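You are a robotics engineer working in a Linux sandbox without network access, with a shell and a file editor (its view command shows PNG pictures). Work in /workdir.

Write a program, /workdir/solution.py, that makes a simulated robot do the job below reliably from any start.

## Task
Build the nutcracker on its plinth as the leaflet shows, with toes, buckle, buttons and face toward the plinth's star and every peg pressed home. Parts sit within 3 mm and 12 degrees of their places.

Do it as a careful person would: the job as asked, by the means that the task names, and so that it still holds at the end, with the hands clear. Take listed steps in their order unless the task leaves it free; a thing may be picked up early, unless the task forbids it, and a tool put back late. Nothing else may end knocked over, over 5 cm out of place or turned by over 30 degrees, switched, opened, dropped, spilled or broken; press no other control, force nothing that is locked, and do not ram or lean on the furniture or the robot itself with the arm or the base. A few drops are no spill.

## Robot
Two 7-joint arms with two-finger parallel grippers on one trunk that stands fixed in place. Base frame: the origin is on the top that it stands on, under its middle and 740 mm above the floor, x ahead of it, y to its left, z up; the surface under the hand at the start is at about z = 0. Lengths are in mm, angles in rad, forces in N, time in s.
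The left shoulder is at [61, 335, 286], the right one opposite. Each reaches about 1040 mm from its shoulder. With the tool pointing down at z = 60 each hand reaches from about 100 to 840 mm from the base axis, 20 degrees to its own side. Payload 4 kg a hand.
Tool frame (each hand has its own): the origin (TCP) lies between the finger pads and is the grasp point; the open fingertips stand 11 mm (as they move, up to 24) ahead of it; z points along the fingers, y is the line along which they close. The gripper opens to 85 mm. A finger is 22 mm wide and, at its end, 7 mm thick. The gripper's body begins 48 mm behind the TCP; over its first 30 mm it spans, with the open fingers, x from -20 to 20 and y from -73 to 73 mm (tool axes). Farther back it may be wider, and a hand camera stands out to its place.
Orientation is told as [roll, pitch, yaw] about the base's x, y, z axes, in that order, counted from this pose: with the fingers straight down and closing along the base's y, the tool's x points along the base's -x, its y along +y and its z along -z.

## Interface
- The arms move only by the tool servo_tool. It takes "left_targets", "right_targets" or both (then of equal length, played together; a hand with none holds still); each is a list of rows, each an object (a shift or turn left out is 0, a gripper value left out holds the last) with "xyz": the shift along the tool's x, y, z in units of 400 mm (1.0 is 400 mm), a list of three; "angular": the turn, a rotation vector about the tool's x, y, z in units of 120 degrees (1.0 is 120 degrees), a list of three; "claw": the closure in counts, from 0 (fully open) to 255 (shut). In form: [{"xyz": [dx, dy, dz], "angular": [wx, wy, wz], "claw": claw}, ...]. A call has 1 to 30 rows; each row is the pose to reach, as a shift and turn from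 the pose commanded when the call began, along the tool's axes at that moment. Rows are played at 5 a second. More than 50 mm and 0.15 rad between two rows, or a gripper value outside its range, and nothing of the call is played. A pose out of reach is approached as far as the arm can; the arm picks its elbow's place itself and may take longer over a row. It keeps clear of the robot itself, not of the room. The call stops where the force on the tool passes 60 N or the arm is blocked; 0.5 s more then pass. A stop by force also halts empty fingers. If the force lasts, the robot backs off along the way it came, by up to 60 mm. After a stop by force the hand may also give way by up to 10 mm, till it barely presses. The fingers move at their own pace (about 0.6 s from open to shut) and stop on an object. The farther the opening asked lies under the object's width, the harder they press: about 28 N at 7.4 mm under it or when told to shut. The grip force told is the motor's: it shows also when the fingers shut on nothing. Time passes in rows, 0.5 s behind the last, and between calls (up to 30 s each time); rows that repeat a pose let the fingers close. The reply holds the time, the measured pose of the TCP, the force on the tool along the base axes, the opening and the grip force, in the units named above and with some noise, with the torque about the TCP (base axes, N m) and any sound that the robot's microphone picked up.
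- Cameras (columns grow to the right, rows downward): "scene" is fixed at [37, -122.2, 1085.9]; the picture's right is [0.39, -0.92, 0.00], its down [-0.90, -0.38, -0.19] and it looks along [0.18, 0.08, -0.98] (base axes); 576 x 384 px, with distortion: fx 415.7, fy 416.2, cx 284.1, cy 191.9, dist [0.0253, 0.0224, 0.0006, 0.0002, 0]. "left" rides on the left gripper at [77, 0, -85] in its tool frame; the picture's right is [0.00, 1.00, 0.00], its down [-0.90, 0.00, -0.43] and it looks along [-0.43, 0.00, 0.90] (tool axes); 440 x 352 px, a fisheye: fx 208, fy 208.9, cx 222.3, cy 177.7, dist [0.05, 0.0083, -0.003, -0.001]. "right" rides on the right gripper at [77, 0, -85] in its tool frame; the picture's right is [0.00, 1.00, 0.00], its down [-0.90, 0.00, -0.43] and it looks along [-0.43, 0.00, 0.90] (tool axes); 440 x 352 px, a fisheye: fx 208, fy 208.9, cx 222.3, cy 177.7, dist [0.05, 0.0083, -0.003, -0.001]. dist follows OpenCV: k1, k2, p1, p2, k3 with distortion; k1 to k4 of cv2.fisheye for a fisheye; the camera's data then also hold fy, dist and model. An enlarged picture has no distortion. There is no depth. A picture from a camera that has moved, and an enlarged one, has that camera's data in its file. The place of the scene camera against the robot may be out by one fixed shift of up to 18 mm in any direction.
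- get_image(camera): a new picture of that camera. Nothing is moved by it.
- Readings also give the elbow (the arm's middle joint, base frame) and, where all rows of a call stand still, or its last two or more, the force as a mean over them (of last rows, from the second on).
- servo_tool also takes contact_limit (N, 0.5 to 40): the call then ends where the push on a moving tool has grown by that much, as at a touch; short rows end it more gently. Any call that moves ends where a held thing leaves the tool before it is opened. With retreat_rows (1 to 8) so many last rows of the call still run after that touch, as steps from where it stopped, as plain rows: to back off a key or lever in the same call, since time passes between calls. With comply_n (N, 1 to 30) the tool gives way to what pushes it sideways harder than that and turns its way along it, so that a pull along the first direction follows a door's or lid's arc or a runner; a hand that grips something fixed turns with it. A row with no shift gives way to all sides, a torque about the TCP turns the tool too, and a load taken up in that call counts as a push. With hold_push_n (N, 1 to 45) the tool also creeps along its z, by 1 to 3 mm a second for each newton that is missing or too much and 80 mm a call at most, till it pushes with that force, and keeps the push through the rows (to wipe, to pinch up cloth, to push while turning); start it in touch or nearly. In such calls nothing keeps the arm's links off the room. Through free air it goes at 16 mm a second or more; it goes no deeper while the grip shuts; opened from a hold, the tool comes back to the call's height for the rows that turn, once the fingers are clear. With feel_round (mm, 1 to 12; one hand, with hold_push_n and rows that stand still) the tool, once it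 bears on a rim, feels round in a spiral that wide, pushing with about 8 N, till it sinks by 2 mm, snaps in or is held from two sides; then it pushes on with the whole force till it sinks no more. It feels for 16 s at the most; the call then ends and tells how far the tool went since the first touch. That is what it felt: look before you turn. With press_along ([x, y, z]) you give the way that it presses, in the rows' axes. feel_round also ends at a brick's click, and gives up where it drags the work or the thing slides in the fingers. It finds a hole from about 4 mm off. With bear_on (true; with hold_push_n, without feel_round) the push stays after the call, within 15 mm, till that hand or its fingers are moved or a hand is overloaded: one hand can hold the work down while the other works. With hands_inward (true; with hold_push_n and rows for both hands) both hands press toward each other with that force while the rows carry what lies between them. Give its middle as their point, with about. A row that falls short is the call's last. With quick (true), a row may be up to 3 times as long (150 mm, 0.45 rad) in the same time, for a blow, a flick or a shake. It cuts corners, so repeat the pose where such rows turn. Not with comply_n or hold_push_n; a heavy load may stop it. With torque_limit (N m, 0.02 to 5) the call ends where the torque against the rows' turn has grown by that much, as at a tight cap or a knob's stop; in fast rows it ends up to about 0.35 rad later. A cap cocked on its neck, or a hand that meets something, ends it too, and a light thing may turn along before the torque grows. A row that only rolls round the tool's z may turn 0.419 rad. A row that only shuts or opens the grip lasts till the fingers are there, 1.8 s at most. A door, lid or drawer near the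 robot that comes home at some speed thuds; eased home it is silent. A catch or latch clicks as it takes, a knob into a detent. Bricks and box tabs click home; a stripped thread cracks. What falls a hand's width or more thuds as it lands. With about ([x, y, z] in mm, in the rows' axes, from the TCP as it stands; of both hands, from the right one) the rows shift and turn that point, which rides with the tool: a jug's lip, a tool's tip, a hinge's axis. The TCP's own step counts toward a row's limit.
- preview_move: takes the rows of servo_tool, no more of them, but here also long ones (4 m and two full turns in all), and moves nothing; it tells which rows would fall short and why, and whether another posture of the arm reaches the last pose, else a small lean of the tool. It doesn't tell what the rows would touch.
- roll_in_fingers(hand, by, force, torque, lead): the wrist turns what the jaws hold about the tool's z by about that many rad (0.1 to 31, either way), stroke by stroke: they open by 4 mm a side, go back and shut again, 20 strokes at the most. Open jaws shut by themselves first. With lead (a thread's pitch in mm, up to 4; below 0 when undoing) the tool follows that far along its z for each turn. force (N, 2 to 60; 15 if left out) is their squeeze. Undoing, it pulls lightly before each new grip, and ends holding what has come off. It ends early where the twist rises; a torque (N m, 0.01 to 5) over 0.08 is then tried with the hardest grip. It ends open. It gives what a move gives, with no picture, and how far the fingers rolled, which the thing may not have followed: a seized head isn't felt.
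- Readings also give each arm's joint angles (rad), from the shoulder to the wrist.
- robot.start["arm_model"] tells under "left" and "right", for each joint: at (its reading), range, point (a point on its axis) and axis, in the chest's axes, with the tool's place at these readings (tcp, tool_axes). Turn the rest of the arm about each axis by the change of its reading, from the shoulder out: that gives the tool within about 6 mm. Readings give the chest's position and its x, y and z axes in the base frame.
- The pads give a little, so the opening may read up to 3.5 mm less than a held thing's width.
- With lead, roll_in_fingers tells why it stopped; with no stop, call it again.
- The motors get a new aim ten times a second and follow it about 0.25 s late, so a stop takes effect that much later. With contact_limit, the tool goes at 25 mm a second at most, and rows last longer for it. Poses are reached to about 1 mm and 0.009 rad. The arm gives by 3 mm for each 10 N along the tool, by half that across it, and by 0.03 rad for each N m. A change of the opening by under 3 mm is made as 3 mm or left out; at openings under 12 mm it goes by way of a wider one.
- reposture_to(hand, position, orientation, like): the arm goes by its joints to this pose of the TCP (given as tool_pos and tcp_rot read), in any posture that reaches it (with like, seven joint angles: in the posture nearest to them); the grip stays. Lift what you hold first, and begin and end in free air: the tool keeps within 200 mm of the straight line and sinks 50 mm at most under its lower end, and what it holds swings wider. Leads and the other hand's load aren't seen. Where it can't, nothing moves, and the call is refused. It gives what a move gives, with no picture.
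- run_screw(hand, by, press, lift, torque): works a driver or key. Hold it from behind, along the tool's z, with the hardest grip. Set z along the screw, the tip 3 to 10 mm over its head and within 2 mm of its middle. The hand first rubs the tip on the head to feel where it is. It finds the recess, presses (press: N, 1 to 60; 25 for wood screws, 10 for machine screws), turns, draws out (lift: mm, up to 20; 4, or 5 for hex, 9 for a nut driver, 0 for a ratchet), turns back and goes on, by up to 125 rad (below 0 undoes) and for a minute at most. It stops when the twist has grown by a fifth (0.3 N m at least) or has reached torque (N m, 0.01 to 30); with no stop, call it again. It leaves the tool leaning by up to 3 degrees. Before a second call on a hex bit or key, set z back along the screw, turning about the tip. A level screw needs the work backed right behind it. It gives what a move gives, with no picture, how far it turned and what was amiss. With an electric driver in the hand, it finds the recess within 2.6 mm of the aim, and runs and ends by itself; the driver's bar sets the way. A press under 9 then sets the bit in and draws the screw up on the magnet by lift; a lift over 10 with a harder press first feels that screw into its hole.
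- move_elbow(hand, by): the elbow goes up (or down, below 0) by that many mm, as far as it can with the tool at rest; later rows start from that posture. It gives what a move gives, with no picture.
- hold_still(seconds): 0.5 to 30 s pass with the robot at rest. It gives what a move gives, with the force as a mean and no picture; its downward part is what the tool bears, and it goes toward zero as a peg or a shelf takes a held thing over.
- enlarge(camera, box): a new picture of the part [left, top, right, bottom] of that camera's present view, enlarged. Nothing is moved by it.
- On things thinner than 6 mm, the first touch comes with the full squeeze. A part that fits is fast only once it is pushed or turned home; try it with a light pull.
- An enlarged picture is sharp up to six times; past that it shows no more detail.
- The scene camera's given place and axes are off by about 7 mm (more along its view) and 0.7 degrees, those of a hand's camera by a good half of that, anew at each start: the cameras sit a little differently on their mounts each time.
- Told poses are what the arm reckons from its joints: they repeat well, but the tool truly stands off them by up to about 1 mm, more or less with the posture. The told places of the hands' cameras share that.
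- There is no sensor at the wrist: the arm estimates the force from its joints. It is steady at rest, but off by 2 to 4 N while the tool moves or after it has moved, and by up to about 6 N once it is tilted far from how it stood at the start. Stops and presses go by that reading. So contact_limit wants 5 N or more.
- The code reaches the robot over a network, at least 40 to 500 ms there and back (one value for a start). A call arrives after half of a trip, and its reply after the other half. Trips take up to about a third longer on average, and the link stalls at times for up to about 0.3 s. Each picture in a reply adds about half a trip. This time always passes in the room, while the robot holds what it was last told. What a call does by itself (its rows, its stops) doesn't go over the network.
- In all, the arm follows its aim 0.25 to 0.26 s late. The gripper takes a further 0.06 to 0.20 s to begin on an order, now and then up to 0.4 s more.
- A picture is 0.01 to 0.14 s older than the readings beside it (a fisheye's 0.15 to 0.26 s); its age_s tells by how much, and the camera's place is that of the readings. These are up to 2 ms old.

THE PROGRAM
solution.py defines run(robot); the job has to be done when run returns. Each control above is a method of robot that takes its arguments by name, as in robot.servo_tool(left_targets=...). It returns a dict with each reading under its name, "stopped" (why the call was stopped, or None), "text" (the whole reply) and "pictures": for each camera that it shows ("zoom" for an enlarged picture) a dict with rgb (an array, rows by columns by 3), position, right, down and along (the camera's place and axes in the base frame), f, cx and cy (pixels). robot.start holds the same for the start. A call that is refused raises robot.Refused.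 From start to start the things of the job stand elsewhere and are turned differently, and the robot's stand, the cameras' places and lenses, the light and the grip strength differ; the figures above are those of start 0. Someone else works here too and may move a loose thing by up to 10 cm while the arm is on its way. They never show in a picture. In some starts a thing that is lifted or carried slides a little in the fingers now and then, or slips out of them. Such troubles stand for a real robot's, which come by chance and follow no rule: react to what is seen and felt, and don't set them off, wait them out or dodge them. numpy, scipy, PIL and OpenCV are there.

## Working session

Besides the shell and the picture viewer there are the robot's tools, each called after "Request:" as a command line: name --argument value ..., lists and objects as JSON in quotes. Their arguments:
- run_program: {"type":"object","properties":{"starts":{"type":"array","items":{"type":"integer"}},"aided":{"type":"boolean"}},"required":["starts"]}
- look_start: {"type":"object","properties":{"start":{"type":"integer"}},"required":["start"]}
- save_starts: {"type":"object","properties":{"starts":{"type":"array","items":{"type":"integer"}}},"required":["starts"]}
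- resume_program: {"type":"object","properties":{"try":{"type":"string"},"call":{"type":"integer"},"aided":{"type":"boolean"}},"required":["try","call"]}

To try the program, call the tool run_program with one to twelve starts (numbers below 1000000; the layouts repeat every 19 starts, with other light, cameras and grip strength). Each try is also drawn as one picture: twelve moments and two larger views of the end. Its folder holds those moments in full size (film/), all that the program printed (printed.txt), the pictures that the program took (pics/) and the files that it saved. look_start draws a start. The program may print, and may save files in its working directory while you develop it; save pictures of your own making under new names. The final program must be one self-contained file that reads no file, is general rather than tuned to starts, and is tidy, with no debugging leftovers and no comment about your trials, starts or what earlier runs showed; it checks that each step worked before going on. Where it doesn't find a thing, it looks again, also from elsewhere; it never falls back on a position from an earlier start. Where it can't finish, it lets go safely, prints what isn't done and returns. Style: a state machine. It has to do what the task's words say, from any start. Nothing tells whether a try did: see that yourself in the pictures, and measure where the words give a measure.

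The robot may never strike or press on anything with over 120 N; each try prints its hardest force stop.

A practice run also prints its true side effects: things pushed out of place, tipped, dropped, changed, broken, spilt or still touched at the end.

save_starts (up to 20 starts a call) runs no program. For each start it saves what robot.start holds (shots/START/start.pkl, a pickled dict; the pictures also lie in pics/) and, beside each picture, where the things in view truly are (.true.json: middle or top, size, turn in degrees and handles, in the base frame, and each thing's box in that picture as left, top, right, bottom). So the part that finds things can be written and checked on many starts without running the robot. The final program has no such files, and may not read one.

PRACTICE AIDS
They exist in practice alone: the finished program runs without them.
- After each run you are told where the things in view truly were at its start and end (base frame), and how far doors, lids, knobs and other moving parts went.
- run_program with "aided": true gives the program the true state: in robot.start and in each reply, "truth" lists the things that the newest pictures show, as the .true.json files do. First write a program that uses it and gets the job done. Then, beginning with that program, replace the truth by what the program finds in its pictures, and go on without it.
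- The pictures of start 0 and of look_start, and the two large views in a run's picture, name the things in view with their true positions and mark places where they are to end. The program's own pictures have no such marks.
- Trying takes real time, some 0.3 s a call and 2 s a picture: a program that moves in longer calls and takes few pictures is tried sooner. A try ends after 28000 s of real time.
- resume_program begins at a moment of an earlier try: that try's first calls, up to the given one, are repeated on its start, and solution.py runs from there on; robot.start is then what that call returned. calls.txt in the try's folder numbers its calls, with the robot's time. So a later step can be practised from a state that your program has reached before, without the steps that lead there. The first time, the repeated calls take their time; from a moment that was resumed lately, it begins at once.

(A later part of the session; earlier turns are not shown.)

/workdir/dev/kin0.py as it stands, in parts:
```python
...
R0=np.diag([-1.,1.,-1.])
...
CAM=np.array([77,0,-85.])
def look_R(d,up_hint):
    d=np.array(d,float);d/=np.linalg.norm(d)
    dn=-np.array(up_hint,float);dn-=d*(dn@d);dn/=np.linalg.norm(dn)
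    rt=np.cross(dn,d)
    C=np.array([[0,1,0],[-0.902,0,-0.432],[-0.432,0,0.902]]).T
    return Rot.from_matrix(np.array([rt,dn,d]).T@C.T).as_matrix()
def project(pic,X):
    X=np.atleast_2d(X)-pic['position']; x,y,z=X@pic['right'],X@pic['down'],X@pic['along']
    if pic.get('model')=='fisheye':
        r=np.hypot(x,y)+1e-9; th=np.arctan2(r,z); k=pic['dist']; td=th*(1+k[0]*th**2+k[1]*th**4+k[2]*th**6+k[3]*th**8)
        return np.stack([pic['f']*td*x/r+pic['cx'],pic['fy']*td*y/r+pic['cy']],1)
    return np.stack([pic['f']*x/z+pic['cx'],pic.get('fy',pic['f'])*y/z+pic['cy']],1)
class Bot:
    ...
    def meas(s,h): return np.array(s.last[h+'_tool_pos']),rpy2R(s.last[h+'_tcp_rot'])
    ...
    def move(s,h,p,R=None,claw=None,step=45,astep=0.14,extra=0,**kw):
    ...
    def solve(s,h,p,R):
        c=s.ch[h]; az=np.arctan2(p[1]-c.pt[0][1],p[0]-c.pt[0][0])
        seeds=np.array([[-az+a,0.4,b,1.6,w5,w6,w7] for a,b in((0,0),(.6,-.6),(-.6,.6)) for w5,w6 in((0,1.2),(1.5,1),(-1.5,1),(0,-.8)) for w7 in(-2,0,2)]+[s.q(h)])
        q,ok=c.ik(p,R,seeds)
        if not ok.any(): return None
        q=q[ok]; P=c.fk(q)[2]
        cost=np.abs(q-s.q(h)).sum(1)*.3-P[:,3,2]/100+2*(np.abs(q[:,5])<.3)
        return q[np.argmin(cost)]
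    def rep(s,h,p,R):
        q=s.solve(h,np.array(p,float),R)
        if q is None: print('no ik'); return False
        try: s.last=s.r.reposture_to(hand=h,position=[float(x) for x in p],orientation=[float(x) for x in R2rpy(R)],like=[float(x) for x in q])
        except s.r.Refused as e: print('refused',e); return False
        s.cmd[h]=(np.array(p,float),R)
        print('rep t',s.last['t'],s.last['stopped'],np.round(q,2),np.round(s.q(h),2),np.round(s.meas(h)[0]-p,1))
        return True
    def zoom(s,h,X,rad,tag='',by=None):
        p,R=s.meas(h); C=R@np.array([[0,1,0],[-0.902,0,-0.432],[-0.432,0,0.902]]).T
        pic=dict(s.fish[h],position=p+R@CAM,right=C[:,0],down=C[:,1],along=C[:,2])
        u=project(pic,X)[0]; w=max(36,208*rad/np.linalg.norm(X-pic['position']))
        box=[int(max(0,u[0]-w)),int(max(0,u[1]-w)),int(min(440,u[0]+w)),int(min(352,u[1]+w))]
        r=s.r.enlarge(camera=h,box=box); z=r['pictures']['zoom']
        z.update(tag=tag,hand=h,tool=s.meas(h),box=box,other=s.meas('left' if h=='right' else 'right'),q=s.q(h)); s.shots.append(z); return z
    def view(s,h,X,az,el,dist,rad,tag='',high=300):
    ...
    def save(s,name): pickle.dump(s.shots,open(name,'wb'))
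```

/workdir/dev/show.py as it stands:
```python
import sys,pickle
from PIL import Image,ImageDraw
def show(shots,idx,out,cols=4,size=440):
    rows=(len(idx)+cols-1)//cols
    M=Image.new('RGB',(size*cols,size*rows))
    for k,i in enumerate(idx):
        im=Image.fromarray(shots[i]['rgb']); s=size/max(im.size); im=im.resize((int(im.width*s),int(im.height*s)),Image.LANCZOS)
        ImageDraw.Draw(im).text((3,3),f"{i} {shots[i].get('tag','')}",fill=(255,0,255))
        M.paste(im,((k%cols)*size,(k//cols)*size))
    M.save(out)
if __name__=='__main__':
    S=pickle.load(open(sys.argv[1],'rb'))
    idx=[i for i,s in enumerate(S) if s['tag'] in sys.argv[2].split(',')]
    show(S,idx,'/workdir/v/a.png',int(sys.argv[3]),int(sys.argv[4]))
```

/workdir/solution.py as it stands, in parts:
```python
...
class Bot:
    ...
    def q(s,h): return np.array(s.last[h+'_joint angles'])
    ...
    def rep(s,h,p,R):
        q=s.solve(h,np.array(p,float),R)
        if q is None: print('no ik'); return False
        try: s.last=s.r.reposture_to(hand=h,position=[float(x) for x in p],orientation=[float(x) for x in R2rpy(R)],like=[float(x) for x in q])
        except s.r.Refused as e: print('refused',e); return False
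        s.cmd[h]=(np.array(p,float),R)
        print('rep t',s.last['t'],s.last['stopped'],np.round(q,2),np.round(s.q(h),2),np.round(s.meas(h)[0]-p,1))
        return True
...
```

View /workdir/v/a.png

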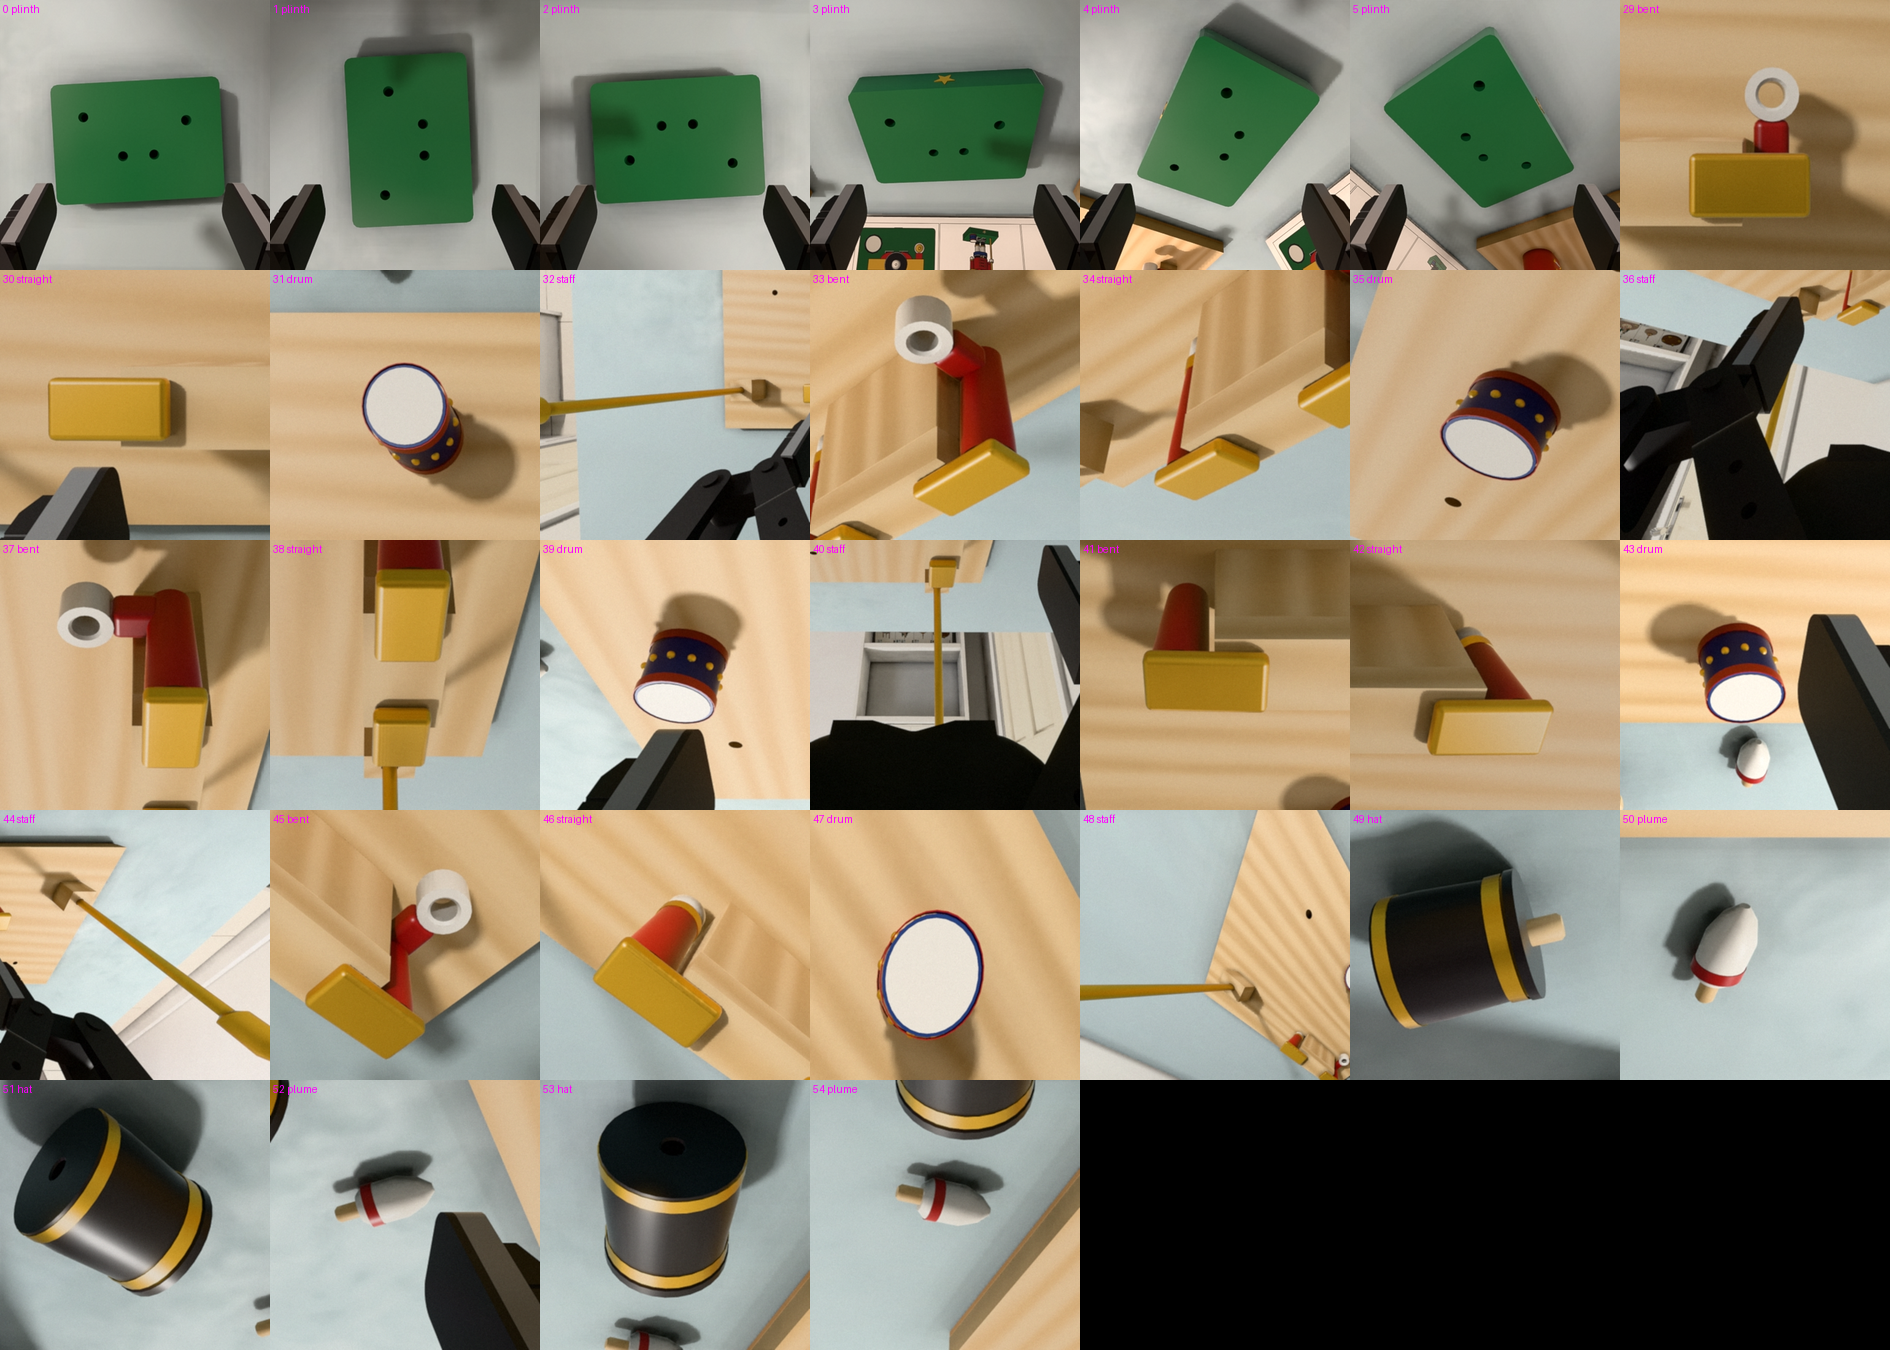

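```bash
cd /workdir/dev; cat > cal0.py <<'E'
import pickle,cv2,numpy as np
from scipy.optimize import least_squares
from kin0 import *
S=pickle.load(open('../runs/004_start1/shots1.pkl','rb'))
def holes(s):
    im=s['rgb'].astype(float); g=im[...,1]
    green=((im[...,1]>im[...,0]*1.3)&(im[...,1]>im[...,2]*1.15)&(g>35)).astype(np.uint8)
    n,l,st,_=cv2.connectedComponentsWithStats(green); m=(l==1+np.argmax(st[1:,4])).astype(np.uint8)
    hull=np.zeros_like(m); cv2.fillConvexPoly(hull,cv2.convexHull(cv2.findNonZero(m)),1); hull=cv2.erode(hull,np.ones((9,9)))
    bg=cv2.medianBlur(s['rgb'][...,1],41).astype(float)
    d=((g<0.6*bg)&(hull>0)).astype(np.uint8)
    n,l,st,c=cv2.connectedComponentsWithStats(d); out=[]
    for i in range(1,n):
        if 50<st[i,4]<400:
            mm=cv2.dilate((l==i).astype(np.uint8),np.ones((5,5)))>0
            w=np.clip((0.85-g/bg)/0.45,0,1)*mm; yy,xx=np.mgrid[:440,:440]
            out.append([(w*xx).sum()/w.sum(),(w*yy).sum()/w.sum(),w.sum()])
    return np.array(out)
def ray(s,u): 
    d=s['right']*(u[0]-s['cx'])/s['f']+s['down']*(u[1]-s['cy'])/s['f']+s['along']; return d
obs=[]
ref=None
for s in S[:6]:
    H=holes(s); W=np.array([s['position']+ray(s,u)*(24-s['position'][2])/ray(s,u)[2] for u in H])
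    if ref is None: ref=W
    p,R=s['tool']; print(np.round(R.T@(s['position']-p),2),np.round(R.T@s['along'],4),np.round(R.T@s['right'],4),s['f'])
    for u,w in zip(H,W):
        j=np.argmin(np.linalg.norm(ref-w,axis=1))
        if np.linalg.norm(ref[j]-w)<14: obs.append((s,j,u[:2]))
print(ref,len(obs))
def corr(s,x):
    C=np.array([s['right'],s['down'],s['along']]).T; C2=C@Rot.from_rotvec(x[3:6]).as_matrix()
    return dict(s,position=s['position']+C@x[:3],right=C2[:,0],down=C2[:,1],along=C2[:,2])
def res(x):
    X=x[6:].reshape(-1,3)
    return np.concatenate([project(corr(s,x),X[j])[0]-u for s,j,u in obs]+[x[:3]/30,x[3:6]*10])
r=least_squares(res,np.r_[np.zeros(6),ref.ravel()])
print(np.round(r.x[:3],2),np.round(np.degrees(r.x[3:6]),2)); X=r.x[6:].reshape(-1,3); print(np.round(X,2)); print(np.round(r.fun[:-6].reshape(-1,8),1))
a=np.radians(-87); Rz=np.array([[np.cos(a),-np.sin(a)],[np.sin(a),np.cos(a)]])
print((X[:,:2]-[386,-29])@Rz); 
from scipy.spatial.distance import pdist; print(pdist(X))
np.save('cal_left1.npy',r.x[:6])
E
python3 cal0.py
```

```text
[ 76.42  -0.63 -85.57] [-4.303e-01 -2.000e-04  9.027e-01] [-7.e-04  1.e+00 -1.e-04] 402.6
[ 76.37   0.69 -85.48] [-4.304e-01  1.000e-04  9.027e-01] [-4.e-04  1.e+00 -3.e-04] 405.4
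[ 77.6    0.61 -85.03] [-4.303e-01 -2.000e-04  9.027e-01] [-5.e-04  1.e+00  0.e+00] 404.3
[ 76.01  -0.75 -84.84] [-4.301e-01 -5.000e-04  9.028e-01] [8.e-04 1.e+00 1.e-03] 405.2
[ 7.580e+01  5.000e-02 -8.502e+01] [-0.4293 -0.      0.9032] [-3.e-04  1.e+00 -1.e-04] 404.8
[ 77.33  -0.5  -85.17] [-4.296e-01 -4.000e-04  9.030e-01] [-8.e-04  1.e+00  1.e-04] 405.2
[[371.86590718 -71.86468729  24.        ]
 [374.25291668  11.12927368  24.        ]
 [401.98198045 -14.68443272  24.        ]
 [403.3460455  -39.89750044  24.        ]] 24
[-1.27 -2.11  3.52] [ 0.35 -0.1   1.09]
[[368.03 -72.64  24.21]
 [371.95   8.8   24.7 ]
 [398.67 -17.05  24.49]
 [399.56 -41.86  24.29]]
[[-0.5  0.1 -0.2  0.1 -0.3  0.2 -0.5  0.2]
 [-0.  -0.1  0.  -0.1  0.1 -0.1  0.1 -0.2]
 [ 0.6 -0.   0.5  0.   0.5 -0.   0.4 -0.1]
 [ 0.5 -0.3  0.5 -0.3  0.5 -0.2  0.5 -0.2]
 [-0.4 -0.1 -0.5 -0.4 -0.4 -0.5 -0.5 -0.2]
 [-0.2  0.4 -0.1  0.6 -0.3  0.6 -0.6  0.5]]
[[ 42.63776776 -20.22554804]
 [-38.48640947 -12.05482305]
 [-11.27365287  13.27748107]
 [ 13.54902155  12.86769248]]
[81.53607812 63.47420138 44.06045742 37.17932576 57.69736815 24.82689668]
```

```bash
cd /workdir; cat dev/kin0.py > solution.py; cat >> solution.py <<'E'
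def rz(a): return Rot.from_euler('z',a,degrees=True).as_matrix()
def short(r,h): return f"t={r['t']} p={r[h+'_tool_pos']} F={r[h+'_force']} w={r[h+'_grip_width']} g={r[h+'_gripper_force']} stop={r['stopped']}"
def camerapose(b,h,X,az,el,dist):
    az,el=np.radians([az,el]); d=-np.array([np.cos(az)*np.cos(el),np.sin(az)*np.cos(el),np.sin(el)])
    R=look_R(d,[0,0,1]); return X-d*dist-R@CAM,R
def run(robot):
    b=Bot(robot)
    T={t['name']:t for t in robot.start['truth']}
    for t in robot.start['truth']:
        if t['name']=='booted leg' and t['tilt']==0: T['leg']=t
    pl=np.array(T['plinth']['centre'])+[0,0,12]
    for h,o,sg in(('left','right',-1),('right','left',1)):
        b.move(o,[350,sg*400,400],R0)
        for az,el in((150,89),(90,89),(0,89),(180,50),(120,55),(240,55)):
            z=b.view(h,pl,az,el,200,95,'plinth')
            if z is not None:
                r=robot.hold_still(seconds=0.5); b.last=r
                p,R=b.meas(h); print('cam in tool',np.round(z['tool'][1].T@(z['position']-z['tool'][0]),2),np.round(R.T@(z['position']-p),2))
        b.move(h,[b.cmd[h][0][0],b.cmd[h][0][1],380]); b.rep(h,[350,-sg*400,400],rz(sg*-90)@R0)
    jobs=[('left','leg',(0,0),80,0),('left','belted waist',(0,0),52,0),('left','buttoned coat',(0,0),72,0),('left','bearded head',(0,0),66,90),
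          ('right','tall hat',(0,0),68,0),('right','hat plume',(0,0),48,0),('right','toy drum',(0,0),52,0),('right','straight arm',(8,0),98,0),('right','bent arm',(-8,13.5),98,0),('right','long staff',(0,0),195,0)]
    if T['buttoned coat']['tilt']==0: jobs=[j for j in jobs if j[1] in('buttoned coat','hat plume','bearded head')]
    cur=None
    for h,n,off,z,dy in jobs:
        if n not in T or T[n]['tilt']>3: continue
        o='right' if h=='left' else 'left'; sg=1 if h=='left' else -1
        X=np.array([330,0,300.])
        if cur!=h:
            b.move(h,[350,sg*400,400]); b.rep(h,[350,sg*400,400],rz(sg*90)@R0)
            p,R=camerapose(b,o,X,-90*sg,0,190); b.rep(o,p,R); cur=h
        t=T[n]; c=np.array(t['centre'])+rz(t['yaw'])@[off[0],off[1],0]
        if n=='leg': c+=rz(t['yaw'])@[0,5.5,0]; z+=14
        yaw=(t['yaw']+dy+90)%180-90
        if abs(yaw)<30: yaw+=180
        R=rz(yaw)@R0
        b.rep(h,[c[0],c[1],330],R); b.move(h,[c[0],c[1],z+25],claw=0 if n in('belted waist','buttoned coat','tall hat','bearded head') else 100)
        b.move(h,[c[0],c[1],z],step=10,extra=1)
        r=b.move(h,[c[0],c[1],z],claw=255,extra=3); print(n,short(r,h))
        b.zoom(h,np.array(t['centre']),40,n+' own')
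        for k in range(1,4): r=b.move(h,[c[0],c[1],z+5*k],step=5); print('  up',short(r,h))
        dz=z-t['centre'][2]
        b.move(h,[c[0],c[1],300+dz]); b.move(h,X+[0,0,dz])
        for a in (0,90,180,270):
            Q=rz(a+yaw-t['yaw'])@R0
            if b.solve(h,X+[0,0,dz],Q) is None: Q=rz(8)@Q
            if b.rep(h,X+[0,0,dz],Q):
                robot.hold_still(seconds=0.5)
                b.zoom(o,X,max(t['size'])*.62,n)
                if n=='long staff' and a==0: b.zoom(o,X+[0,0,70],30,n); b.zoom(o,X-[0,0,70],30,n)
        if n!='long staff':
            Q=Rot.from_euler('x',-sg*50,degrees=True).as_matrix()@rz(90*sg)@R0
            if b.rep(h,X-Q[:,2]*dz,Q): robot.hold_still(seconds=0.5); b.zoom(o,X,max(t['size'])*.62,n)
        b.rep(h,[c[0],c[1],330],R)
        b.move(h,[c[0],c[1],z+20]); r=b.move(h,[c[0],c[1],z],step=4,contact_limit=12); print('  down',short(r,h))
        b.move(h,b.cmd[h][0],claw=0 if n in('belted waist','buttoned coat','tall hat','bearded head') else 100,extra=3); b.move(h,[c[0],c[1],330])
    b.save('shots1.pkl')
E
```

```text
(no output)
```

Request:
run_program --starts '[15,16]' --aided true

```text
start 15: the program crashed; ended at 237 s after 81 calls; force stops 0; side effects: nutcracker leg is still touched; picture: runs/005_start15/film.png
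truly, at the start (base frame, mm): plinth middle [347.0, -26.0, 12.0], turned -169.0 degrees; belted waist middle [380.0, 176.0, 28.0], turned -20.0 degrees; bent arm middle [422.0, -241.0, 54.0], turned -90.0 degrees; straight arm middle [435.0, -309.0, 49.0], turned -90.0 degrees; long staff middle [436.0, -415.0, 96.0], turned -90.0 degrees; booted leg middle [174.0, 147.0, 10.0], turned 150.0 degrees; booted leg middle [310.0, 285.0, 46.0], turned -90.0 degrees; buttoned coat middle [543.0, 260.0, 20.0], turned -103.0 degrees; bearded head middle [425.0, 330.0, 30.0], turned -90.0 degrees; tall hat middle [315.0, -230.0, 31.0], turned -90.0 degrees; hat plume middle [253.0, -331.0, 8.0], turned 158.0 degrees; toy drum middle [157.0, -343.0, 18.0], turned 113.0 degrees; head board middle [375.0, -320.0, 37.0], turned -90.0 degrees; nutcracker leaflet middle [611.0, -48.0, 133.0], turned -90.0 degrees; body board middle [375.0, 250.0, 8.0], turned -90.0 degrees
truly, at the end (base frame, mm): plinth middle [347.0, -26.0, 12.0], turned -169.0 degrees; belted waist middle [380.0, 176.0, 28.0], turned -20.0 degrees; bent arm middle [422.0, -241.0, 54.0], turned -90.0 degrees; straight arm middle [435.0, -309.0, 49.0], turned -90.0 degrees; long staff middle [436.0, -415.0, 96.0], turned -90.0 degrees; booted leg middle [174.0, 147.0, 10.0], turned 150.0 degrees; booted leg middle [330.0, -7.0, 301.0], turned 0.0 degrees; buttoned coat middle [543.0, 260.0, 20.0], turned -103.0 degrees; bearded head middle [425.0, 330.0, 30.0], turned -90.0 degrees; tall hat middle [315.0, -230.0, 31.0], turned -90.0 degrees; hat plume middle [253.0, -331.0, 8.0], turned 158.0 degrees; toy drum middle [157.0, -343.0, 18.0], turned 113.0 degrees; nutcracker leaflet middle [611.0, -48.0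, 133.0], turned -90.0 degrees; head board middle [375.0, -320.0, 37.0], turned -90.0 degrees; body board middle [375.0, 250.0, 8.0], turned -90.0 degrees
 -0.35 -85.25] [ 77.49  -0.3  -85.63]
rep t 117.3 None [-1.73 -0.2  -1.96  1.88 -0.66  1.16  1.58] [-1.67 -0.22 -1.88  1.88 -0.68  1.18  1.61] [-0.4  0.1  0.3]
cam in tool [ 77.5   -0.64 -85.55] [ 77.1   -0.47 -85.41]
rep t 130.8 None [-1.01 -0.25 -1.9   1.85  0.13  0.95 -1.  ] [-0.97 -0.28 -1.83  1.85  0.08  0.94 -0.95] [-0.3  0.5  0.1]
cam in tool [ 77.12   0.31 -85.61] [ 77.08   0.41 -85.52]
rep t 146.2 None [-1.46 -0.2  -2.3   1.75  0.05  1.09  2.26] [-1.47 -0.2  -2.31  1.75  0.05  1.09  2.26] [ 0.1 -0.1 -0.1]
cam in tool [ 77.11  -0.63 -85.75] [ 77.18  -0.47 -85.46]
rep t 154.4 None [-1.57 -0.5  -2.12  1.45 -0.26  1.43  1.53] [-1.55 -0.51 -2.07  1.45 -0.29  1.44  1.56] [ 0.  -0.   0.3]
cam in tool [ 76.78  -0.7  -85.6 ] [ 76.66  -0.57 -85.37]
rep t 171.7 None [-1.43 -0.29 -1.87  1.75 -0.4   1.19 -2.43] [-1.38 -0.34 -1.76  1.76 -0.46  1.21 -2.37] [-0.4  0.  -0.3]
cam in tool [ 7.745e+01 -5.000e-02 -8.537e+01] [ 77.34  -0.   -85.56]
rep t 190.5 None [-1.53 -0.04 -1.21  1.57 -0.04  1.58  1.89] [-1.41 -0.03 -1.11  1.57 -0.03  1.58  1.88] [-0.3 -0.2 -0.1]
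rep t 196.3 None [ 0.91 -0.13  1.02  1.62  0.11  1.59  1.68] [ 0.86 -0.11  0.99  1.62  0.1   1.59  1.7 ] [0.4 0.  0.3]
refused it found no way there; nothing moved
rep t 207.6 None [ 0.84 -0.16  0.57  1.91  0.09  1.37 -1.87] [ 0.76 -0.15  0.5   1.9   0.08  1.37 -1.84] [ 0.4 -0.4 -0.2]
leg t=212.8 p=[315.5, 284.7, 93.9] F=[1.1, 1.2, 1.8] w=21.6 g=26.1 stop=None
  up t=214.1 p=[316.1, 284.6, 99.2] F=[-0.2, -0.9, 2.1] w=21.6 g=26.1 stop=None
  up t=215.0 p=[315.5, 284.8, 104.4] F=[0.2, -0.8, 1.5] w=21.6 g=25.9 stop=None
  up t=215.9 p=[316.1, 284.9, 108.6] F=[-0.6, -1.8, 2.4] w=21.6 g=26.1 stop=None
rep t 235.2 None [ 1.06  0.27  0.25  1.41 -0.07  1.47  2.32] [ 1.02  0.27  0.18  1.41 -0.05  1.46  2.3 ] [-0.3  0.6 -0.3]
Traceback (most recent call last):
  File "solution.py", line 153, in run
    b.zoom(o,X,max(t['size'])*.62,n)
    ~~~~~~^^^^^^^^^^^^^^^^^^^^^^^^^^
  File "solution.py", line 93, in zoom
    r=s.r.enlarge(camera=h,box=box); z=r['pictures']['zoom']
Refused: -128 is not a number from 0 to 352

start 16: the program crashed; ended at 204 s after 80 calls; force stops 0; side effects: nutcracker coat is still touched; picture: runs/005_start16/film.png
truly, at the start (base frame, mm): plinth middle [368.0, 128.0, 12.0], turned 177.0 degrees; belted waist middle [343.0, 419.0, 28.0], turned 91.0 degrees; bent arm middle [422.0, -41.0, 54.0], turned -90.0 degrees; straight arm middle [435.0, -109.0, 49.0], turned -90.0 degrees; long staff middle [435.0, -215.0, 96.0], turned -90.0 degrees; booted leg middle [199.0, 309.0, 10.0], turned -159.0 degrees; booted leg middle [220.0, 452.0, 10.0], turned -110.0 degrees; buttoned coat middle [426.0, 382.0, 34.0], turned -91.0 degrees; bearded head middle [428.0, 531.0, 30.0], turned -91.0 degrees; tall hat middle [160.0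, -230.0, 20.0], turned -91.0 degrees; hat plume middle [315.0, -190.0, 24.0], turned -90.0 degrees; toy drum middle [164.0, -134.0, 18.0], turned -102.0 degrees; nutcracker leaflet middle [626.0, 232.0, 133.0], turned -88.0 degrees; head board middle [375.0, -120.0, 37.0], turned -90.0 degrees; body board middle [377.0, 451.0, 8.0], turned -91.0 degrees
truly, at the end (base frame, mm): plinth middle [368.0, 128.0, 12.0], turned 177.0 degrees; belted waist middle [343.0, 419.0, 28.0], turned 91.0 degrees; bent arm middle [422.0, -41.0, 54.0], turned -90.0 degrees; straight arm middle [435.0, -109.0, 49.0], turned -90.0 degrees; long staff middle [435.0, -215.0, 96.0], turned -90.0 degrees; booted leg middle [199.0, 309.0, 10.0], turned -159.0 degrees; booted leg middle [220.0, 452.0, 10.0], turned -110.0 degrees; buttoned coat middle [331.0, 0.0, 300.0], turned 0.0 degrees; bearded head middle [428.0, 531.0, 30.0], turned -91.0 degrees; tall hat middle [160.0, -230.0, 20.0], turned -91.0 degrees; hat plume middle [315.0, -190.0, 24.0], turned -90.0 degrees; toy drum middle [164.0, -134.0, 18.0], turned -102.0 degrees; head board middle [375.0, -120.0, 37.0], turned -90.0 degrees; nutcracker leaflet middle [626.0, 232.0, 133.0], turned -88.0 degrees
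.93  -0.17 -85.55] [ 76.51  -0.25 -85.27]
rep t 117.8 None [ 0.42  0.36 -0.48  1.58 -0.14  0.92  0.79] [ 0.43  0.36 -0.48  1.57 -0.14  0.92  0.78] [0.1 0.1 0.5]
cam in tool [ 77.23   0.29 -85.45] [ 76.84   0.09 -85.08]
rep t 130.2 None [ 0.99  0.48 -0.43  1.4   0.64  1.27 -1.55] [ 1.01  0.47 -0.39  1.4   0.63  1.26 -1.54] [-0.  -0.2 -0.4]
cam in tool [ 77.21   0.45 -85.57] [ 76.82   0.21 -85.2 ]
rep t 145.4 None [ 0.92  0.5  -0.4   1.29  0.44  1.33  1.77] [ 0.91  0.51 -0.43  1.29  0.46  1.33  1.76] [-0.1  0.2 -0.2]
cam in tool [ 77.05  -0.69 -85.51] [ 76.95  -0.6  -85.48]
rep t 153.7 None [ 0.93  0.75 -0.41  0.85  0.4   1.7   0.87] [ 0.94  0.74 -0.39  0.84  0.39  1.7   0.88] [ 0.  -0.   0.2]
cam in tool [ 76.23  -0.09 -85.78] [ 76.28  -0.22 -85.28]
rep t 166.8 None [ 0.6   0.48 -0.6   1.35  0.3   1.23  2.99] [ 0.58  0.49 -0.63  1.35  0.31  1.23  2.98] [0.  0.  0.2]
cam in tool [ 77.06  -0.35 -85.65] [ 77.17  -0.26 -85.26]
rep t 176.0 None [-0.72 -0.03 -0.46  1.59 -0.01  1.58  1.83] [-0.55 -0.04 -0.29  1.6  -0.01  1.58  1.83] [-0.6  0.   0.2]
rep t 181.5 None [ 0.91 -0.13  1.02  1.62  0.11  1.59  1.67] [ 0.86 -0.12  0.97  1.62  0.1   1.58  1.69] [0.  0.  0.1]
refused it found no way there; nothing moved
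rep t 183.6 None [ 0.43  0.16  0.69  1.64 -0.1   1.38  1.86] [ 0.47  0.16  0.72  1.64 -0.1   1.38  1.86] [ 0.   0.  -0.2]
buttoned coat t=188.9 p=[425.8, 382.1, 71.7] F=[0.0, -1.9, -0.4] w=40.0 g=41.6 stop=None
  up t=189.9 p=[425.2, 381.8, 76.9] F=[-0.1, -1.8, -1.5] w=40.0 g=41.2 stop=None
  up t=190.7 p=[425.8, 382.5, 82.1] F=[-0.7, -1.9, -1.2] w=40.0 g=42.1 stop=None
  up t=191.6 p=[426.3, 381.6, 87.2] F=[-0.9, -2.1, -1.4] w=40.0 g=41.6 stop=None
rep t 202.8 None [ 1.09  0.28  0.28  1.44 -0.08  1.44 -0.81] [ 1.1   0.28  0.3   1.44 -0.08  1.44 -0.8 ] [-0.2  0.1 -0.2]
Traceback (most recent call last):
  File "solution.py", line 153, in run
    b.zoom(o,X,max(t['size'])*.62,n)
    ~~~~~~^^^^^^^^^^^^^^^^^^^^^^^^^^
  File "solution.py", line 93, in zoom
    r=s.r.enlarge(camera=h,box=box); z=r['pictures']['zoom']
Refused: -128 is not a number from 0 to 352
```

```bash
cd /workdir; python3 - <<'E'
s=open('solution.py').read()
s=s.replace("R=look_R(d,[0,0,1]); return","R=look_R(d,[0,0,-1]); return")
s=s.replace("p,R=camerapose(b,o,X,-90*sg,0,190); b.rep(o,p,R); cur=h","p,R=camerapose(b,o,X,-90*sg,0,190); b.move(o,[350,-sg*300,400]); b.rep(o,[350,-sg*300,400],rz(sg*90)@R0); b.move(o,p,R); print(b.meas(o),p); cur=h")
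s=s.replace("b.move(h,[350,sg*400,400]); b.rep(h,[350,sg*400,400],rz(sg*90)@R0)","b.move(h,[350,sg*400,400],rz(-sg*90)@R0 if cur else None)")
s=s.replace("print('rep t',s.last['t'],s.last['stopped'],np.round(q,2),np.round(s.q(h),2),np.round(s.meas(h)[0]-p,1))","pass")
s=s.replace("print('cam in tool'","0 and print('cam in tool'").replace("print('  up'","k==3 and print('  up'")
s=s.replace("        r=s.r.enlarge(camera=h,box=box); z=","        if box[2]<box[0]+8 or box[3]<box[1]+8: print('off',tag); return\n        r=s.r.enlarge(camera=h,box=box); z=")
open('solution.py','w').write(s)
E
```

```text
(no output)
```

Request:
run_program --starts '[15,16]' --aided true

```text
start 15: the program ran to its end; ended at 820 s after 312 calls; force stops 0; side effects: none; picture: runs/006_start15/film.png
truly, at the start (base frame, mm): plinth middle [347.0, -26.0, 12.0], turned -169.0 degrees; belted waist middle [380.0, 176.0, 28.0], turned -20.0 degrees; bent arm middle [422.0, -241.0, 54.0], turned -90.0 degrees; straight arm middle [435.0, -309.0, 49.0], turned -90.0 degrees; long staff middle [436.0, -415.0, 96.0], turned -90.0 degrees; booted leg middle [174.0, 147.0, 10.0], turned 150.0 degrees; booted leg middle [310.0, 285.0, 46.0], turned -90.0 degrees; buttoned coat middle [543.0, 260.0, 20.0], turned -103.0 degrees; bearded head middle [425.0, 330.0, 30.0], turned -90.0 degrees; tall hat middle [315.0, -230.0, 31.0], turned -90.0 degrees; hat plume middle [253.0, -331.0, 8.0], turned 158.0 degrees; toy drum middle [157.0, -343.0, 18.0], turned 113.0 degrees; head board middle [375.0, -320.0, 37.0], turned -90.0 degrees; nutcracker leaflet middle [611.0, -48.0, 133.0], turned -90.0 degrees; body board middle [375.0, 250.0, 8.0], turned -90.0 degrees
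truly, at the end (base frame, mm): plinth middle [347.0, -26.0, 12.0], turned -169.0 degrees; belted waist middle [381.0, 175.0, 28.0], turned -20.0 degrees; bent arm middle [423.0, -242.0, 59.0], turned -90.0 degrees; straight arm middle [436.0, -309.0, 49.0], turned -90.0 degrees; long staff middle [437.0, -414.0, 96.0], turned -90.0 degrees; booted leg middle [174.0, 147.0, 10.0], turned 150.0 degrees; booted leg middle [310.0, 285.0, 46.0], turned -90.0 degrees; buttoned coat middle [543.0, 260.0, 20.0], turned -103.0 degrees; bearded head middle [425.0, 330.0, 30.0], turned -90.0 degrees; tall hat middle [315.0, -230.0, 31.0], turned -90.0 degrees; hat plume middle [253.0, -331.0, 8.0], turned 158.0 degrees; toy drum middle [157.0, -343.0, 18.0], turned 113.0 degrees; head board middle [375.0, -320.0, 37.0], turned -90.0 degrees; body board middle [375.0, 250.0, 8.0], turned -90.0 degrees; nutcracker leaflet middle [611.0, -48.0, 133.0], turned -90.0 degrees
4.8, 109.4] F=[-0.2, -1.1, 1.7] w=21.6 g=25.9 stop=None
  down t=302.3 p=[315.3, 285.3, 94.3] F=[0.8, 0.2, 2.6] w=21.6 g=25.9 stop=None
belted waist t=317.3 p=[379.9, 176.6, 52.0] F=[0.9, 0.4, 0.8] w=38.0 g=26.2 stop=None
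  up t=320.4 p=[379.8, 175.5, 66.9] F=[-0.1, -0.9, -0.5] w=38.0 g=25.8 stop=None
  down t=376.1 p=[380.0, 175.6, 52.1] F=[0.2, 0.3, 0.4] w=38.0 g=25.8 stop=None
bearded head t=387.7 p=[425.0, 330.3, 66.0] F=[-0.6, 0.1, 3.5] w=34.0 g=25.4 stop=None
  up t=390.8 p=[425.3, 329.9, 80.9] F=[-0.1, 0.6, -0.4] w=34.0 g=25.5 stop=None
  down t=453.7 p=[425.0, 329.8, 66.1] F=[-0.4, -0.4, 1.4] w=34.0 g=26.0 stop=None
(array([330.4,  80.1, 332.3]), array([[-1.64715153e-03,  9.99992794e-01,  3.42036836e-03],
       [ 4.33878249e-01,  3.79631768e-03, -9.00963514e-01],
       [-9.00970006e-01,  5.55111512e-17, -4.33881375e-01]])) [330.          80.07853033 332.73026896]
tall hat t=483.4 p=[314.8, -229.7, 68.3] F=[-1.1, 1.8, 1.3] w=39.9 g=25.9 stop=None
  up t=486.5 p=[314.4, -230.1, 83.3] F=[-1.2, 0.4, -0.5] w=39.9 g=25.3 stop=None
  down t=541.7 p=[314.7, -229.6, 68.1] F=[-0.2, 1.8, 1.0] w=39.9 g=25.8 stop=None
toy drum t=553.7 p=[156.7, -342.8, 281.5] F=[0.2, 0.7, 0.9] w=0.0 g=20.9 stop=None
  up t=556.9 p=[156.9, -342.9, 297.2] F=[-0.2, 0.7, -0.9] w=0.0 g=20.8 stop=None
refused it found no way there; nothing moved
  down t=616.5 p=[248.4, -179.3, 194.9] F=[-0.5, 1.4, -0.8] w=0.0 g=20.4 stop=None
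straight arm t=629.0 p=[434.7, -317.2, 98.4] F=[0.5, 1.5, 0.5] w=18.1 g=26.3 stop=None
  up t=632.1 p=[435.1, -316.5, 113.0] F=[0.1, 0.6, -0.4] w=18.1 g=25.8 stop=None
  down t=685.7 p=[435.2, -317.0, 98.7] F=[-1.4, -0.9, 1.2] w=18.1 g=25.3 stop=None
bent arm t=696.7 p=[435.5, -233.0, 98.1] F=[-0.9, 0.4, 0.1] w=18.1 g=25.4 stop=None
  up t=700.5 p=[435.3, -233.3, 112.5] F=[-0.3, 0.8, -0.2] w=18.1 g=25.7 stop=None
STOP stopped in row 5 (right hand): the force on the tool changed by as much as was asked; the commanded pose now lies on the row's line, as far along as the tool got
  down t=752.8 p=[435.6, -231.5, 108.6] F=[-0.1, 2.3, 0.1] w=18.1 g=25.8 stop=stopped in row 5 (right hand): the force on the tool changed by as much as was asked; the commanded pose now lies on the row's line, as far along as the tool got
long staff t=764.4 p=[435.8, -415.0, 195.1] F=[-0.1, -0.1, 1.5] w=14.1 g=25.8 stop=None
  up t=767.5 p=[435.9, -415.4, 209.9] F=[0.8, 0.8, -0.8] w=14.1 g=25.9 stop=None
  down t=816.9 p=[436.3, -414.9, 194.6] F=[0.4, 1.1, 0.4] w=14.1 g=25.9 stop=None

start 16: the program ran to its end; ended at 426 s after 162 calls; force stops 0; side effects: none; picture: runs/006_start16/film.png
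truly, at the start (base frame, mm): plinth middle [368.0, 128.0, 12.0], turned 177.0 degrees; belted waist middle [343.0, 419.0, 28.0], turned 91.0 degrees; bent arm middle [422.0, -41.0, 54.0], turned -90.0 degrees; straight arm middle [435.0, -109.0, 49.0], turned -90.0 degrees; long staff middle [435.0, -215.0, 96.0], turned -90.0 degrees; booted leg middle [199.0, 309.0, 10.0], turned -159.0 degrees; booted leg middle [220.0, 452.0, 10.0], turned -110.0 degrees; buttoned coat middle [426.0, 382.0, 34.0], turned -91.0 degrees; bearded head middle [428.0, 531.0, 30.0], turned -91.0 degrees; tall hat middle [160.0, -230.0, 20.0], turned -91.0 degrees; hat plume middle [315.0, -190.0, 24.0], turned -90.0 degrees; toy drum middle [164.0, -134.0, 18.0], turned -102.0 degrees; nutcracker leaflet middle [626.0, 232.0, 133.0], turned -88.0 degrees; head board middle [375.0, -120.0, 37.0], turned -90.0 degrees; body board middle [377.0, 451.0, 8.0], turned -91.0 degrees
truly, at the end (base frame, mm): plinth middle [368.0, 128.0, 12.0], turned 177.0 degrees; belted waist middle [343.0, 419.0, 28.0], turned 91.0 degrees; bent arm middle [421.0, -41.0, 54.0], turned -90.0 degrees; straight arm middle [435.0, -109.0, 49.0], turned -90.0 degrees; long staff middle [435.0, -215.0, 96.0], turned -90.0 degrees; booted leg middle [199.0, 309.0, 10.0], turned -159.0 degrees; booted leg middle [220.0, 452.0, 10.0], turned -110.0 degrees; buttoned coat middle [426.0, 382.0, 34.0], turned -91.0 degrees; bearded head middle [428.0, 531.0, 30.0], turned -91.0 degrees; tall hat middle [160.0, -230.0, 20.0], turned -91.0 degrees; hat plume middle [315.0, -190.0, 24.0], turned -90.0 degrees; toy drum middle [164.0, -134.0, 18.0], turned -102.0 degrees; head board middle [375.0, -120.0, 37.0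], turned -90.0 degrees; nutcracker leaflet middle [626.0, 232.0, 133.0], turned -88.0 degrees
(array([330.7, -80.5, 332.3]), array([[-0.00598578, -0.99998085, -0.00156975],
       [-0.43384008,  0.00118257,  0.90098911],
       [-0.90097001,  0.00607414, -0.43383886]])) [330.         -80.07853033 332.73026896]
buttoned coat t=202.2 p=[425.7, 381.9, 72.0] F=[0.2, -0.9, -0.5] w=40.0 g=41.2 stop=None
  up t=204.8 p=[426.1, 381.9, 87.2] F=[0.2, -0.6, -1.1] w=40.0 g=41.4 stop=None
  down t=259.4 p=[425.7, 382.0, 72.2] F=[-1.9, -0.7, -1.9] w=40.0 g=41.4 stop=None
bearded head t=272.6 p=[428.2, 530.9, 66.2] F=[-0.3, -0.7, -0.7] w=34.1 g=42.0 stop=None
  up t=275.1 p=[428.1, 531.4, 81.2] F=[-0.3, 0.2, -1.5] w=34.1 g=41.3 stop=None
  down t=336.3 p=[428.0, 530.5, 66.3] F=[0.6, -2.4, 1.0] w=34.1 g=41.8 stop=None
(array([330.3,  80.3, 333.3]), array([[ 0.002239  ,  0.99998824,  0.00430262],
       [ 0.43026821,  0.00292063, -0.90269637],
       [-0.90269832,  0.00387241, -0.43025661]])) [330.          80.07853033 332.73026896]
hat plume t=365.1 p=[315.1, -190.1, 48.0] F=[-0.9, 0.2, 0.0] w=14.8 g=41.0 stop=None
  up t=367.8 p=[315.1, -189.8, 63.0] F=[-0.6, 1.1, -1.5] w=14.8 g=41.8 stop=None
  down t=422.1 p=[314.5, -190.3, 48.1] F=[-0.8, 0.9, 1.1] w=14.8 g=41.5 stop=None
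```

```bash
cd /workdir; cat > /tmp/s.py <<'E'
import sys,pickle; sys.path.insert(0,'dev')
from show import *
import numpy as np
S=pickle.load(open('runs/006_start15/shots1.pkl','rb'))+pickle.load(open('runs/006_start16/shots1.pkl','rb'))
for s in S:
    if 'own' not in s['tag']: s['rgb']=np.ascontiguousarray(s['rgb'][::-1,::-1])
idx=[i for i,s in enumerate(S) if any(k in s['tag'] for k in sys.argv[1].split(','))]
show(S,idx,'v/a.png',6,320)
E
python3 /tmp/s.py leg,waist,coat,head
```

```text
(no output)
```

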